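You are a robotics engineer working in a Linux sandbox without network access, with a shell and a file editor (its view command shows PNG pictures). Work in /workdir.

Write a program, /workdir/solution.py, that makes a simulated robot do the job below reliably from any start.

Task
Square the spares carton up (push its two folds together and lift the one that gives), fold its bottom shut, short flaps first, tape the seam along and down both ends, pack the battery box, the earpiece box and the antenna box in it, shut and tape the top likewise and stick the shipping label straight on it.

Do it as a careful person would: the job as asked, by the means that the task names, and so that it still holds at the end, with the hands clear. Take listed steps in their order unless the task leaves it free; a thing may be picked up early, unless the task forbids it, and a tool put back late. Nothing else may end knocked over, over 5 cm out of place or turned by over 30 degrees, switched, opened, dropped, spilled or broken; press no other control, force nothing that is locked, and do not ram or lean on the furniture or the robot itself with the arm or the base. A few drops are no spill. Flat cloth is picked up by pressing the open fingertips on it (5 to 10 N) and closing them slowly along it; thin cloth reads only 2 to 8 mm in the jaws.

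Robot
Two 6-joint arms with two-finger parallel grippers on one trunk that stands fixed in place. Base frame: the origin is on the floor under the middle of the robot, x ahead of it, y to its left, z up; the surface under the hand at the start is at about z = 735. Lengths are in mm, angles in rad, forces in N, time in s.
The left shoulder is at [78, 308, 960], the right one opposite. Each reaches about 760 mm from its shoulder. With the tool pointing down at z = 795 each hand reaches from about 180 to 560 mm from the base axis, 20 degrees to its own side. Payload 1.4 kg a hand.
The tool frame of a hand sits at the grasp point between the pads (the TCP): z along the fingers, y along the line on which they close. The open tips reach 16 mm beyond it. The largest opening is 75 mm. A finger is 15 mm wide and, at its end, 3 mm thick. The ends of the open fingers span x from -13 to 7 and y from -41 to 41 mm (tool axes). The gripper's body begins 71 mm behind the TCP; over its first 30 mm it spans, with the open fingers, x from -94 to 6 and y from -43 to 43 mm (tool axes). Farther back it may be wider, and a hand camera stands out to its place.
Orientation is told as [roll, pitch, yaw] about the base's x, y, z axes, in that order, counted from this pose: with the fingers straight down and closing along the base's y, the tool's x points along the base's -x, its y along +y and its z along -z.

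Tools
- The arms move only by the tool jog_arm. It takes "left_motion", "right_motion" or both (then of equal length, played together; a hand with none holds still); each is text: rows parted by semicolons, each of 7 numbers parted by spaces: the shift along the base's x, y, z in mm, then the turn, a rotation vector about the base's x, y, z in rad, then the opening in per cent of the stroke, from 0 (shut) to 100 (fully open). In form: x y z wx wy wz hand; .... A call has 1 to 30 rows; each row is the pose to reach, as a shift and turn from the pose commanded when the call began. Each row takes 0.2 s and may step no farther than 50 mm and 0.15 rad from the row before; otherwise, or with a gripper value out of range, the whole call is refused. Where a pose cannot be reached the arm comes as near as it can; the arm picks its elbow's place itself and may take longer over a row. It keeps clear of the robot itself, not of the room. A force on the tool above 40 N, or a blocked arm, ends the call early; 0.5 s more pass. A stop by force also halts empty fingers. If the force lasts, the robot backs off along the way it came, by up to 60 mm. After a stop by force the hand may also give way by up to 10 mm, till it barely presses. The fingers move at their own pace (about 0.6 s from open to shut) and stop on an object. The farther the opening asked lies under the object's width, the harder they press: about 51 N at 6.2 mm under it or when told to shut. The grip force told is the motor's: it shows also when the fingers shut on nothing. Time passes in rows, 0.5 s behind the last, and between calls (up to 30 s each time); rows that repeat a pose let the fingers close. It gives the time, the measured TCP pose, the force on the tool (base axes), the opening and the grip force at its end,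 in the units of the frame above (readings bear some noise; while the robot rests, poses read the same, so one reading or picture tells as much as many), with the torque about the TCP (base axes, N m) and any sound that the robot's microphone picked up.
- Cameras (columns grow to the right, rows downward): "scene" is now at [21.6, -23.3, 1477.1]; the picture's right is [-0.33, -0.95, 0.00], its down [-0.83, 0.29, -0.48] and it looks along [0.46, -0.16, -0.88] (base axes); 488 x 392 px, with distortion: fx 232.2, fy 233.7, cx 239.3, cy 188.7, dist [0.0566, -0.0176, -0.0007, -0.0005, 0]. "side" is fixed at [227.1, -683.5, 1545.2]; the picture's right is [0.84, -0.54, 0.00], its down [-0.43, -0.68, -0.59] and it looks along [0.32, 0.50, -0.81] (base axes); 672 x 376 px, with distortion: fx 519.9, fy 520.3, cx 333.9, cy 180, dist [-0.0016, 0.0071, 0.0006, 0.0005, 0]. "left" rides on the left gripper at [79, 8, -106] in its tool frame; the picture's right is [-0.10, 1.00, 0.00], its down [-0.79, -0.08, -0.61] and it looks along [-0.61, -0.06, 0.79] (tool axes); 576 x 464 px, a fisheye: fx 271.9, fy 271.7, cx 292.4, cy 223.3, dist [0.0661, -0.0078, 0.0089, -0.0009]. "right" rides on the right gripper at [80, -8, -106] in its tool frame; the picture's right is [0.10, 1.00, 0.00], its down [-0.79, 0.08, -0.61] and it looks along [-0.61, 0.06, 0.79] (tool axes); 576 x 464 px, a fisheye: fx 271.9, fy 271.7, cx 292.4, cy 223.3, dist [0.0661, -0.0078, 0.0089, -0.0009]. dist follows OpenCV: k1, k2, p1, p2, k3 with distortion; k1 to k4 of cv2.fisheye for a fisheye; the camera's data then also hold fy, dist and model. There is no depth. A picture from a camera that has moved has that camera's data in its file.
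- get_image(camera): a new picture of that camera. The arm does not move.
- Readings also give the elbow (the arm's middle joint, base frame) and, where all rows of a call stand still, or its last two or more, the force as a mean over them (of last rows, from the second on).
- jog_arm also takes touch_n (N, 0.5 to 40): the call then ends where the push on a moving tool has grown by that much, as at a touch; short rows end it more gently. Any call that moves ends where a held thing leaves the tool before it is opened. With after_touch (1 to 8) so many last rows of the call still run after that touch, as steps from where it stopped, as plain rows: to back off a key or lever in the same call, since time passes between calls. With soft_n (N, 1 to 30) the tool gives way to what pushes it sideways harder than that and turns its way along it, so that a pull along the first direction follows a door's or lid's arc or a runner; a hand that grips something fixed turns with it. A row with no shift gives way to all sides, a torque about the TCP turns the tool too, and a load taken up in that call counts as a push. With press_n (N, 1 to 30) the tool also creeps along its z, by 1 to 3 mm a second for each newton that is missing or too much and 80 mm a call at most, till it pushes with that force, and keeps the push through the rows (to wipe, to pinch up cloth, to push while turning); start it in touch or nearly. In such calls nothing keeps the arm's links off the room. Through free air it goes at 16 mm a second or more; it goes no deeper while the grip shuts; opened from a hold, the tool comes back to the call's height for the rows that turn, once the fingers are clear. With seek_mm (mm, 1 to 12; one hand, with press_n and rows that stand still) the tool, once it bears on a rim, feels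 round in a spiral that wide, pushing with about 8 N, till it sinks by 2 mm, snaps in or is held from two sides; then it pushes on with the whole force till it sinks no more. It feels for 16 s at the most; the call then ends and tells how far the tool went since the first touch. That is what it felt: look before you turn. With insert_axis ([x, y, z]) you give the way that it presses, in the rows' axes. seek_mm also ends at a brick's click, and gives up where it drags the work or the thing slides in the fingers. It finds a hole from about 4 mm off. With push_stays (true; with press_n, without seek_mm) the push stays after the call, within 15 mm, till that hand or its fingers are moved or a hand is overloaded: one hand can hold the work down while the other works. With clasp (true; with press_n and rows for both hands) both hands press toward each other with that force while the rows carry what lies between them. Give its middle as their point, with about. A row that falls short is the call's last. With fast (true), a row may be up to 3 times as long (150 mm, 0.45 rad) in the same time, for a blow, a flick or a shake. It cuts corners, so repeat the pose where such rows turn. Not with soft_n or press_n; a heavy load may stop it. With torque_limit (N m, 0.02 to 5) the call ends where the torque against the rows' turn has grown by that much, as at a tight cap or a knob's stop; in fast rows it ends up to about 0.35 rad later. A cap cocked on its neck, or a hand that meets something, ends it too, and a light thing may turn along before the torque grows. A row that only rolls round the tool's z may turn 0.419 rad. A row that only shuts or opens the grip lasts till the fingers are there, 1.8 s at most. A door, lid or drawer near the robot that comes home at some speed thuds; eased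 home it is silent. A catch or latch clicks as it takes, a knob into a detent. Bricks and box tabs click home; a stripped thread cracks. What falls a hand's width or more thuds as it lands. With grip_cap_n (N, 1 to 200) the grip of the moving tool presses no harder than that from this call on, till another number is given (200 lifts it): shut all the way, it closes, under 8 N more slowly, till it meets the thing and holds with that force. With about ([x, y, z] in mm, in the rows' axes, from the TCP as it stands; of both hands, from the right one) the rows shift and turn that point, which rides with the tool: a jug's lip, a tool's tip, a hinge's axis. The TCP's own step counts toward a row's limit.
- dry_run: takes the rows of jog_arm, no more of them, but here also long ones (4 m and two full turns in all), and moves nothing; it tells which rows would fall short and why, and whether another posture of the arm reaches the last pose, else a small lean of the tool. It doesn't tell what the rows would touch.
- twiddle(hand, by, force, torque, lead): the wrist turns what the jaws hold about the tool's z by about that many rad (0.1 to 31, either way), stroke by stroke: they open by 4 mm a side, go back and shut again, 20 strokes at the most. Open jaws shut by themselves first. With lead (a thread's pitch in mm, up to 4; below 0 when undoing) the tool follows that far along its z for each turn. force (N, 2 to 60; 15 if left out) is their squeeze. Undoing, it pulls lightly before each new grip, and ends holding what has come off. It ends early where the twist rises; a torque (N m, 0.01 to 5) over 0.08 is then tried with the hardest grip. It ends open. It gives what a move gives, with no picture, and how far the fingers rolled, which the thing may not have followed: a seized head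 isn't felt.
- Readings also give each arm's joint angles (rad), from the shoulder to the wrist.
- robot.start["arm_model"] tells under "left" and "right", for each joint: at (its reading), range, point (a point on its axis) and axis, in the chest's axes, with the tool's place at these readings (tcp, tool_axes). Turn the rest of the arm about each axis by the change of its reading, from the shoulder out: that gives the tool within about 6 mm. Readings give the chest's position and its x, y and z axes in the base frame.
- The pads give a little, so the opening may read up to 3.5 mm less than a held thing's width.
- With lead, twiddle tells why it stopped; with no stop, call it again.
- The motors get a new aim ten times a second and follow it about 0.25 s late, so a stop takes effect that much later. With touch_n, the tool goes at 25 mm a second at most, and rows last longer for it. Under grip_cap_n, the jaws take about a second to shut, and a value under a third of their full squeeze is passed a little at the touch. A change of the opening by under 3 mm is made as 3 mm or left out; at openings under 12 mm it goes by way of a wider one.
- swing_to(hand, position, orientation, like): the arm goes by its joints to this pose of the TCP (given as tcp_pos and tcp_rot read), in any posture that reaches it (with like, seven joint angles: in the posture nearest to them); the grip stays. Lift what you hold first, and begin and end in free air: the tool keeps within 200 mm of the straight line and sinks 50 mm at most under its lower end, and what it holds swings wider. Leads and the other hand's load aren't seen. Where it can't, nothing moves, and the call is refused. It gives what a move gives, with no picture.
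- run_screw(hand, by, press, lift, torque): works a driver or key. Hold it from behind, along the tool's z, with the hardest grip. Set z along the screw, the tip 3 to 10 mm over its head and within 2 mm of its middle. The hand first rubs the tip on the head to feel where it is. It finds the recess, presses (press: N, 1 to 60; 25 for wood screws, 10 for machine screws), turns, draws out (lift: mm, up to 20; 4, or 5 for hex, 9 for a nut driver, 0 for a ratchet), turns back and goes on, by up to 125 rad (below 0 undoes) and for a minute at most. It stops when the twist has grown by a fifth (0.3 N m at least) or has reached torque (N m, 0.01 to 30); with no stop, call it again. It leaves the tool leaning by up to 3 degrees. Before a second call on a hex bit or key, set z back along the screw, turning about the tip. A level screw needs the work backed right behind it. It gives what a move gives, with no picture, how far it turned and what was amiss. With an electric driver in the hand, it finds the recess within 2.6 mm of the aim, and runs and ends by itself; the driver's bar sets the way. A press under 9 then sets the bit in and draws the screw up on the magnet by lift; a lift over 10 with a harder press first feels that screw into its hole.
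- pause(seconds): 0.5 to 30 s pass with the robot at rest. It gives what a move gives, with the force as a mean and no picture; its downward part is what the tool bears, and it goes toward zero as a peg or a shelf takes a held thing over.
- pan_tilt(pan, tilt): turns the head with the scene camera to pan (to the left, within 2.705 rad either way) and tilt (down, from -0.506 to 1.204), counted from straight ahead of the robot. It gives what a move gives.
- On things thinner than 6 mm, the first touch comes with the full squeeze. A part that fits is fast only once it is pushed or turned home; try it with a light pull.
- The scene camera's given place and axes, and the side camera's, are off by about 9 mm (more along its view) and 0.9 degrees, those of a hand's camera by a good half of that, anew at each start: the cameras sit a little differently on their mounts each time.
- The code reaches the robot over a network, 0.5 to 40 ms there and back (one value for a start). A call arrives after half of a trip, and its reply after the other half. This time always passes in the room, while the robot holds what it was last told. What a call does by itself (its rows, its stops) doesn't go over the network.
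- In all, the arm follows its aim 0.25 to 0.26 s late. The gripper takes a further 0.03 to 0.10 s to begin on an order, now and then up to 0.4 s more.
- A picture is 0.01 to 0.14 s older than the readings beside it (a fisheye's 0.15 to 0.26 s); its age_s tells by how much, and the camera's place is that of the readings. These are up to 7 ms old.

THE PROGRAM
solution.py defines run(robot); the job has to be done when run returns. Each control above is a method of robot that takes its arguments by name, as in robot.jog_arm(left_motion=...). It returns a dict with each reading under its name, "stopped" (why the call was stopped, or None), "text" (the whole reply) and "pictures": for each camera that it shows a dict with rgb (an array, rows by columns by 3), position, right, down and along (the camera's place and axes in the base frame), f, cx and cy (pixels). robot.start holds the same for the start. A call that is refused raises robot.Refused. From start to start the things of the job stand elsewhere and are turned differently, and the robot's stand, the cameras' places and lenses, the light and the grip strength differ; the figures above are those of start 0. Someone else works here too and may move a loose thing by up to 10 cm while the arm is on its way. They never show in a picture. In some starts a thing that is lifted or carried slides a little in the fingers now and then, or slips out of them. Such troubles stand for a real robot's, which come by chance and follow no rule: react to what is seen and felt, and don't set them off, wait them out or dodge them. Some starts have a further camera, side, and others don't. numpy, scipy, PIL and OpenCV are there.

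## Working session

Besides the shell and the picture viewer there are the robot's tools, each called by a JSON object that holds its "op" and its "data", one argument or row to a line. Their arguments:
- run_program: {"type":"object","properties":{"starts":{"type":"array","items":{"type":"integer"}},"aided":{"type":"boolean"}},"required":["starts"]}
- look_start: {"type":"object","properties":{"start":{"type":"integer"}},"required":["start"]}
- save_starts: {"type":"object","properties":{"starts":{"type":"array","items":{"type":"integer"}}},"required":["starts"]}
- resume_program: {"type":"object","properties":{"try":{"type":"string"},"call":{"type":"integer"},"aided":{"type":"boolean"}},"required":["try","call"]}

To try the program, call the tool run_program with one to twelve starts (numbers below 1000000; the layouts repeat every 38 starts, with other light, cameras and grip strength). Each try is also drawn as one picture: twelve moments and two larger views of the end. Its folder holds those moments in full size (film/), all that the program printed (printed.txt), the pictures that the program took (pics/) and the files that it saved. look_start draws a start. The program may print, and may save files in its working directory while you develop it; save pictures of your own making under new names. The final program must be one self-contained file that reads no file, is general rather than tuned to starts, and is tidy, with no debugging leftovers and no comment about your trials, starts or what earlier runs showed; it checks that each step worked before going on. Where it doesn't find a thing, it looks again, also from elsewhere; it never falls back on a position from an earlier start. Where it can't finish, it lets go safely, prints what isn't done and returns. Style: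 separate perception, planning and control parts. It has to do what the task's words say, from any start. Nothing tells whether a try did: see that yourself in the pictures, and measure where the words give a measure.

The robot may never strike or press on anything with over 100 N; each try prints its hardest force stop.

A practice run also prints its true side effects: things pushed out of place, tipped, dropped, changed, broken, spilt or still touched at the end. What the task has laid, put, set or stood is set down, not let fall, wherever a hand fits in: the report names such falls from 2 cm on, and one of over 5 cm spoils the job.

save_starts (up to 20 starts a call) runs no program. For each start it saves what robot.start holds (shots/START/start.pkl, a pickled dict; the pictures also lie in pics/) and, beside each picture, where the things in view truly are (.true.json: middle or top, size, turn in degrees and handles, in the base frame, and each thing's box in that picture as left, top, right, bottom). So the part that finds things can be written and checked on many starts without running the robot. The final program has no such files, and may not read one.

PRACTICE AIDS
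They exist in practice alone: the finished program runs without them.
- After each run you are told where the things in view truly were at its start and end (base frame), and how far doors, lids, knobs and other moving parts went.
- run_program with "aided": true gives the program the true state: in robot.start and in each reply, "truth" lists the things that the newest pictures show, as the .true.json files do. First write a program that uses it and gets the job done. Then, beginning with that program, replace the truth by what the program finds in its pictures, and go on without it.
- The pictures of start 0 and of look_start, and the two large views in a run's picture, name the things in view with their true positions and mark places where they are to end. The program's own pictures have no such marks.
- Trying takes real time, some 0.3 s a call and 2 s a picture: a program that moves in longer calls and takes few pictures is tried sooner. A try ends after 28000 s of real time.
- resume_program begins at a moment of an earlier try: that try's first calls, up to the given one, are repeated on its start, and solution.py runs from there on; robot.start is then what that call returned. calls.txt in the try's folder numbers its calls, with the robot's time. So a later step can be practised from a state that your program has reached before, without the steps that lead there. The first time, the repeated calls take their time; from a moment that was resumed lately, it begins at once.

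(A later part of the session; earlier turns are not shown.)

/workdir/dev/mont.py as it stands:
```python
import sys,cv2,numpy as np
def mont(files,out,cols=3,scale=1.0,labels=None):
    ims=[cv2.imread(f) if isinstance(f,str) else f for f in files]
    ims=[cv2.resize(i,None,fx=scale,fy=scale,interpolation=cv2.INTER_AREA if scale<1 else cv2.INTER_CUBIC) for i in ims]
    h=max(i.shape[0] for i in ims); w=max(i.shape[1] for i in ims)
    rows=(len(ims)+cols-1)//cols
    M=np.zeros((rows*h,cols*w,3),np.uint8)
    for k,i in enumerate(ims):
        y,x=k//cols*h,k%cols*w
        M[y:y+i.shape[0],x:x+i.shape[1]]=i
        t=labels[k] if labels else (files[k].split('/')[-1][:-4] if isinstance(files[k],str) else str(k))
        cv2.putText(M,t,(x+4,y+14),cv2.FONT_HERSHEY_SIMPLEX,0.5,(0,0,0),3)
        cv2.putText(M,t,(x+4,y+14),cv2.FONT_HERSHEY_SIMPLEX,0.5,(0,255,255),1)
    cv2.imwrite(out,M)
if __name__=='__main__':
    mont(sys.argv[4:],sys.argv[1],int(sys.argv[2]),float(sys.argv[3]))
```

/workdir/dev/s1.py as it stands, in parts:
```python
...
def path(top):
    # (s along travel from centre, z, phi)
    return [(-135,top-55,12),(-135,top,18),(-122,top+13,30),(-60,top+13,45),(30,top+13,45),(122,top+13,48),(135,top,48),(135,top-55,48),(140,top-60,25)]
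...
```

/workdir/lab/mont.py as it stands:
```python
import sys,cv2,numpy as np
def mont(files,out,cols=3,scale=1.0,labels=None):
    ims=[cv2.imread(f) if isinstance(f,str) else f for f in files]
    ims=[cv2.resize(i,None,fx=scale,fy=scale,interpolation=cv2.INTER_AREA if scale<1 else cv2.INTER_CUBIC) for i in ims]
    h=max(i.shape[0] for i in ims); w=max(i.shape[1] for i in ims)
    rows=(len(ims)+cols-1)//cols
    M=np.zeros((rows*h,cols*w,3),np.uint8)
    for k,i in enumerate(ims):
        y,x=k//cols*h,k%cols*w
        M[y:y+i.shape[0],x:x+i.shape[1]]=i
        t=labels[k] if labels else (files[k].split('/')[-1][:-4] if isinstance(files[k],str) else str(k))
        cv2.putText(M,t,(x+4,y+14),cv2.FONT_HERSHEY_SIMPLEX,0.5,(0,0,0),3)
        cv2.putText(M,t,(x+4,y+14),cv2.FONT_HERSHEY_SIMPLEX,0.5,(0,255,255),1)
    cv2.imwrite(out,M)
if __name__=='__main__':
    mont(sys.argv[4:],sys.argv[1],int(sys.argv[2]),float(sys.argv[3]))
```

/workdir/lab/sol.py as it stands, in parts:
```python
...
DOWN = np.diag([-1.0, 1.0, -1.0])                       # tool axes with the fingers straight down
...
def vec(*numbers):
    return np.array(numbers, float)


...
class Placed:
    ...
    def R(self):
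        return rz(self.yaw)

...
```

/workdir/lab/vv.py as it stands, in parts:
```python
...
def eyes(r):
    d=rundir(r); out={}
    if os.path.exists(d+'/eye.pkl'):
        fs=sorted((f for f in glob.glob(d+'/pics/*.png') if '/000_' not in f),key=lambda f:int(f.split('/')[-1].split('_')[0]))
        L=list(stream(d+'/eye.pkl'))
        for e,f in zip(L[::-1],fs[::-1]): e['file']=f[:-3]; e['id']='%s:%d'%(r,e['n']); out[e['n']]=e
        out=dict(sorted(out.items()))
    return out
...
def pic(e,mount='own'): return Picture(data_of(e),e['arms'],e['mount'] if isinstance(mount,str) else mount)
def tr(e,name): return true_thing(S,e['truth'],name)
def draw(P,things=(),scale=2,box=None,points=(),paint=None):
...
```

{"op": "run_program", "data": {
  "starts": [18,0],
  "aided": true
}}

```text
start 18: the program ran to its end; ended at 91 s after 104 calls; force stops 0; side effects: none; picture: runs/084_start18/film.png
truly, at the start (base frame, mm): spares carton middle [515.0, -261.0, 737.0], turned -92.0 degrees; battery box middle [454.0, -61.0, 749.0], turned -18.0 degrees; spares carton inside top [471.0, -259.0, 823.0], turned -92.0 degrees; earpiece box middle [604.0, -65.0, 751.0], turned -56.0 degrees; antenna box middle [442.0, 84.0, 748.0], turned 110.0 degrees; shipping label middle [718.0, 52.0, 810.0], turned -73.0 degrees; spares carton left bottom flap middle [426.0, -223.0, 744.0], turned to 0.0 degrees (shut 90.0, open 0.0); spares carton front bottom flap middle [421.0, -258.0, 737.0], turned to 0.0 degrees (shut 90.0, open 0.0); spares carton left wall middle [516.0, -226.0, 744.0], turned to 2.0 degrees (shut 90.0, open 0.0); spares carton back bottom flap middle [417.0, -428.0, 747.0], turned to 0.0 degrees (shut 90.0, open 0.0); spares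 carton right bottom flap middle [419.0, -463.0, 740.0], turned to -0.0 degrees (shut 90.0, open 0.0); spares carton back wall middle [510.0, -430.0, 747.0], turned to 178.0 degrees (shut 90.0, open 0.0); spares carton left top flap middle [606.0, -228.0, 744.0], turned to 0.0 degrees (shut 90.0, open 0.0); spares carton front top flap middle [609.0, -263.0, 737.0], turned to 0.0 degrees (shut 90.0, open 0.0); spares carton right wall middle [509.0, -466.0, 740.0], turned to 2.0 degrees (shut 90.0, open 0.0); spares carton back top flap middle [604.0, -433.0, 747.0], turned to 0.0 degrees (shut 90.0, open 0.0)
truly, at the end (base frame, mm): spares carton middle [515.0, -261.0, 737.0], turned -92.0 degrees; battery box middle [454.0, -61.0, 749.0], turned -18.0 degrees; spares carton inside top [471.0, -259.0, 823.0], turned -92.0 degrees; earpiece box middle [604.0, -65.0, 751.0], turned -56.0 degrees; antenna box middle [442.0, 84.0, 748.0], turned 110.0 degrees; shipping label middle [718.0, 52.0, 810.0], turned -73.0 degrees; spares carton right bottom flap middle [419.0, -463.0, 740.0], turned to -0.0 degrees (shut 90.0, open 0.0); spares carton back bottom flap middle [417.0, -428.0, 747.0], turned to 0.0 degrees (shut 90.0, open 0.0); spares carton right wall middle [509.0, -466.0, 740.0], turned to 2.0 degrees (shut 90.0, open 0.0); spares carton back wall middle [510.0, -430.0, 747.0], turned to 178.0 degrees (shut 90.0, open 0.0); spares carton right top flap middle [599.0, -468.0, 740.0], turned to -0.0 degrees (shut 90.0, open 0.0); spares carton front bottom flap middle [421.0, -258.0, 737.0], turned to 0.0 degrees (shut 90.0, open 0.0); spares carton back top flap middle [604.0, -433.0, 747.0], turned to 0.0 degrees (shut 90.0, open 0.0); spares carton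 left bottom flap middle [426.0, -223.0, 744.0], turned to 0.0 degrees (shut 90.0, open 0.0); red tape gun middle [635.0, -631.0, 764.0], turned 24.0 degrees
truly, parts that move: spares carton left bottom flap turns from 90 (shut) to 0 (open) degrees: 0 at the start, 0 to 0 on the way, 0 at the end; spares carton front bottom flap turns from 90 (shut) to 0 (open) degrees: 0 at the start, 0 to 0 on the way, 0 at the end; spares carton left wall turns from 90 (shut) to 0 (open) degrees: 2 at the start, 2 to 2 on the way, 2 at the end; spares carton back bottom flap turns from 90 (shut) to 0 (open) degrees: 0 at the start, 0 to 0 on the way, 0 at the end; spares carton right bottom flap turns from 90 (shut) to 0 (open) degrees: -0 at the start, -0 to -0 on the way, -0 at the end; spares carton back wall turns from 90 (shut) to 0 (open) degrees: 178 at the start, 178 to 178 on the way, 178 at the end; spares carton left top flap turns from 90 (shut) to 0 (open) degrees: 0 at the start, 0 to 0 on the way, 0 at the end; spares carton front top flap turns from 90 (shut) to 0 (open) degrees: 0 at the start, 0 to 0 on the way, 0 at the end

start 0: the program ran to its end; ended at 91 s after 104 calls; force stops 0; side effects: none; picture: runs/084_start0/film.png
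truly, at the start (base frame, mm): battery box middle [464.0, -25.0, 749.0], turned 2.0 degrees; spares carton inside top [455.0, -195.0, 823.0], turned -90.0 degrees; earpiece box middle [484.0, 137.0, 751.0], turned 156.0 degrees; antenna box middle [388.0, 114.0, 748.0], turned -113.0 degrees; shipping label middle [650.0, 50.0, 810.0], turned -90.0 degrees; spares carton left bottom flap middle [410.0, -160.0, 744.0], turned to 0.0 degrees (shut 90.0, open 0.0); spares carton front bottom flap middle [406.0, -195.0, 737.0], turned to 0.0 degrees (shut 90.0, open 0.0); spares carton left wall middle [500.0, -160.0, 744.0], turned to 2.0 degrees (shut 90.0, open 0.0); spares carton back bottom flap middle [406.0, -365.0, 747.0], turned to 0.0 degrees (shut 90.0, open 0.0); spares carton right bottom flap middle [410.0, -400.0, 740.0], turned to -0.0 degrees (shut 90.0, open 0.0); spares carton back wall middle [500.0, -365.0, 747.0], turned to 178.0 degrees (shut 90.0, open 0.0); spares carton left top flap middle [590.0, -160.0, 744.0], turned to 0.0 degrees (shut 90.0, open 0.0); spares carton front top flap middle [594.0, -195.0, 737.0], turned to 0.0 degrees (shut 90.0, open 0.0); spares carton right wall middle [500.0, -400.0, 740.0], turned to 2.0 degrees (shut 90.0, open 0.0); spares carton back top flap middle [594.0, -365.0, 747.0], turned to 0.0 degrees (shut 90.0, open 0.0)
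truly, at the end (base frame, mm): spares carton middle [500.0, -195.0, 737.0], turned -90.0 degrees; battery box middle [464.0, -25.0, 749.0], turned 2.0 degrees; spares carton inside top [455.0, -195.0, 823.0], turned -90.0 degrees; earpiece box middle [484.0, 137.0, 751.0], turned 156.0 degrees; antenna box middle [388.0, 114.0, 748.0], turned -113.0 degrees; shipping label middle [650.0, 50.0, 810.0], turned -90.0 degrees; spares carton right bottom flap middle [410.0, -400.0, 740.0], turned to -0.0 degrees (shut 90.0, open 0.0); spares carton back bottom flap middle [406.0, -365.0, 747.0], turned to 0.0 degrees (shut 90.0, open 0.0); red tape gun middle [514.0, -616.0, 764.0], turned 10.0 degrees; spares carton right wall middle [500.0, -400.0, 740.0], turned to 2.0 degrees (shut 90.0, open 0.0); spares carton back wall middle [500.0, -365.0, 747.0], turned to 178.0 degrees (shut 90.0, open 0.0); spares carton right top flap middle [590.0, -400.0, 740.0], turned to -0.0 degrees (shut 90.0, open 0.0); spares carton back top flap middle [594.0, -365.0, 747.0], turned to 0.0 degrees (shut 90.0, open 0.0)
truly, parts that move: spares carton left bottom flap turns from 90 (shut) to 0 (open) degrees: 0 at the start, 0 to 0 on the way, 0 at the end; spares carton front bottom flap turns from 90 (shut) to 0 (open) degrees: 0 at the start, 0 to 0 on the way, 0 at the end; spares carton left wall turns from 90 (shut) to 0 (open) degrees: 2 at the start, 2 to 2 on the way, 2 at the end; spares carton back bottom flap turns from 90 (shut) to 0 (open) degrees: 0 at the start, 0 to 0 on the way, 0 at the end; spares carton right bottom flap turns from 90 (shut) to 0 (open) degrees: -0 at the start, -0 to -0 on the way, -0 at the end; spares carton back wall turns from 90 (shut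) to 0 (open) degrees: 178 at the start, 178 to 178 on the way, 178 at the end; spares carton left top flap turns from 90 (shut) to 0 (open) degrees: 0 at the start, 0 to 0 on the way, 0 at the end; spares carton front top flap turns from 90 (shut) to 0 (open) degrees: 0 at the start, 0 to 0 on the way, 0 at the end
```

```bash
cd /workdir; export OMP_NUM_THREADS=1; mkdir -p keep; cp -r runs/084_* keep/; cat > /tmp/b.py <<'E'
import sys; sys.path.insert(0,'/workdir/lab')
from vv import *
E=[e for e in eyes('84/18').values() if e['n']>18]; ims=[];hs=[]
for k in list(range(0,12,2))+list(range(28,40,2)):
  e,f=E[k],E[k+1]; h=f['cam']; st=e['state']; R=Rotation.from_euler('xyz',st[h+'_tcp_rot']).as_matrix()@DOWN; p=vec(*st[h+'_tcp_pos'])
  ims.append(draw(pic(e),[],3,(p,40),[p+16*R[:,2],p-50*R[:,2]])[:240,:240])
  if k<12: hs.append(cv2.resize(draw(pic(f),[tr(e,'carton') or e['things']['carton']],1),(240,240),interpolation=cv2.INTER_AREA))
mont(ims+hs,'/tmp/v.png',6,1)
E
python3 /tmp/b.py
```

```text
(no output)
```

View /tmp/v.png

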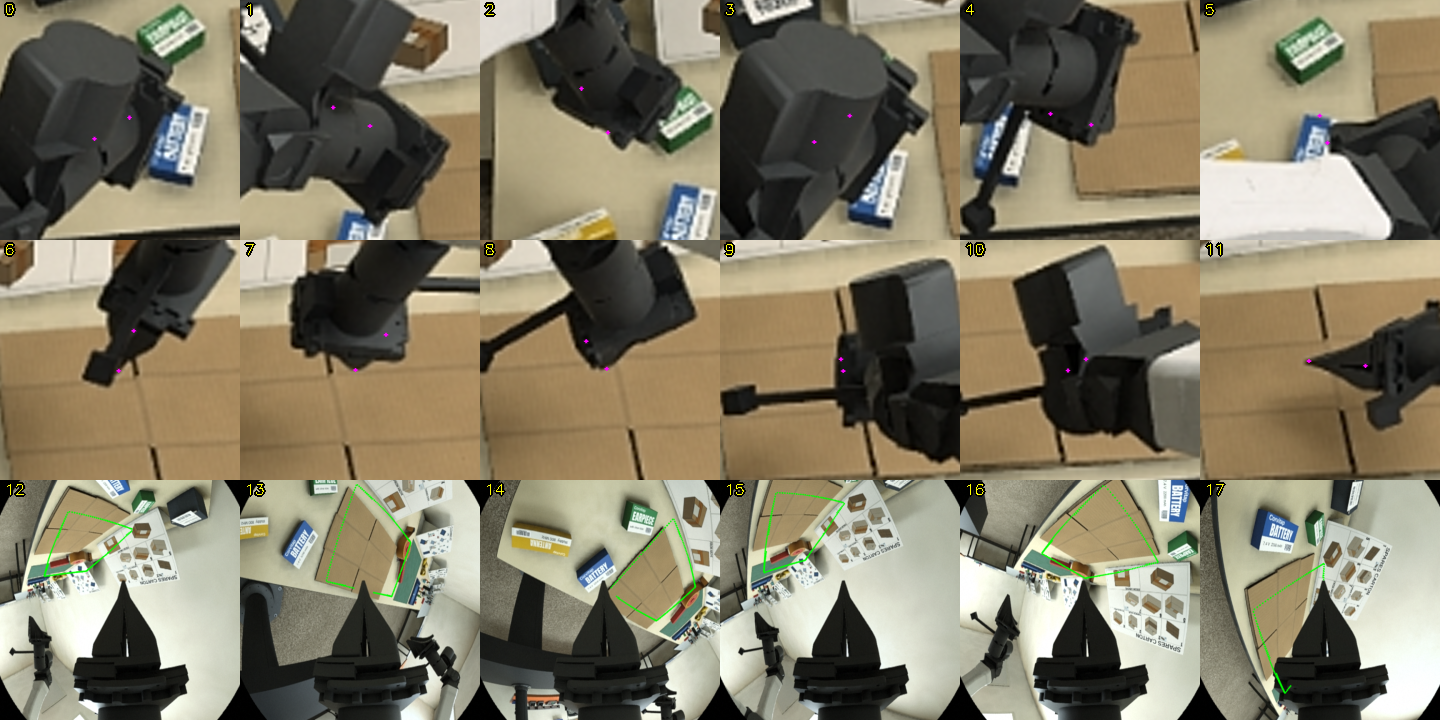

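```bash
cd /workdir && wc -l src/*.py
```

```text
   182 src/control.py
    61 src/eyes.py
   211 src/geometry.py
   547 src/job.py
   394 src/perception.py
   664 src/planning.py
   238 src/things.py
  2297 total
```

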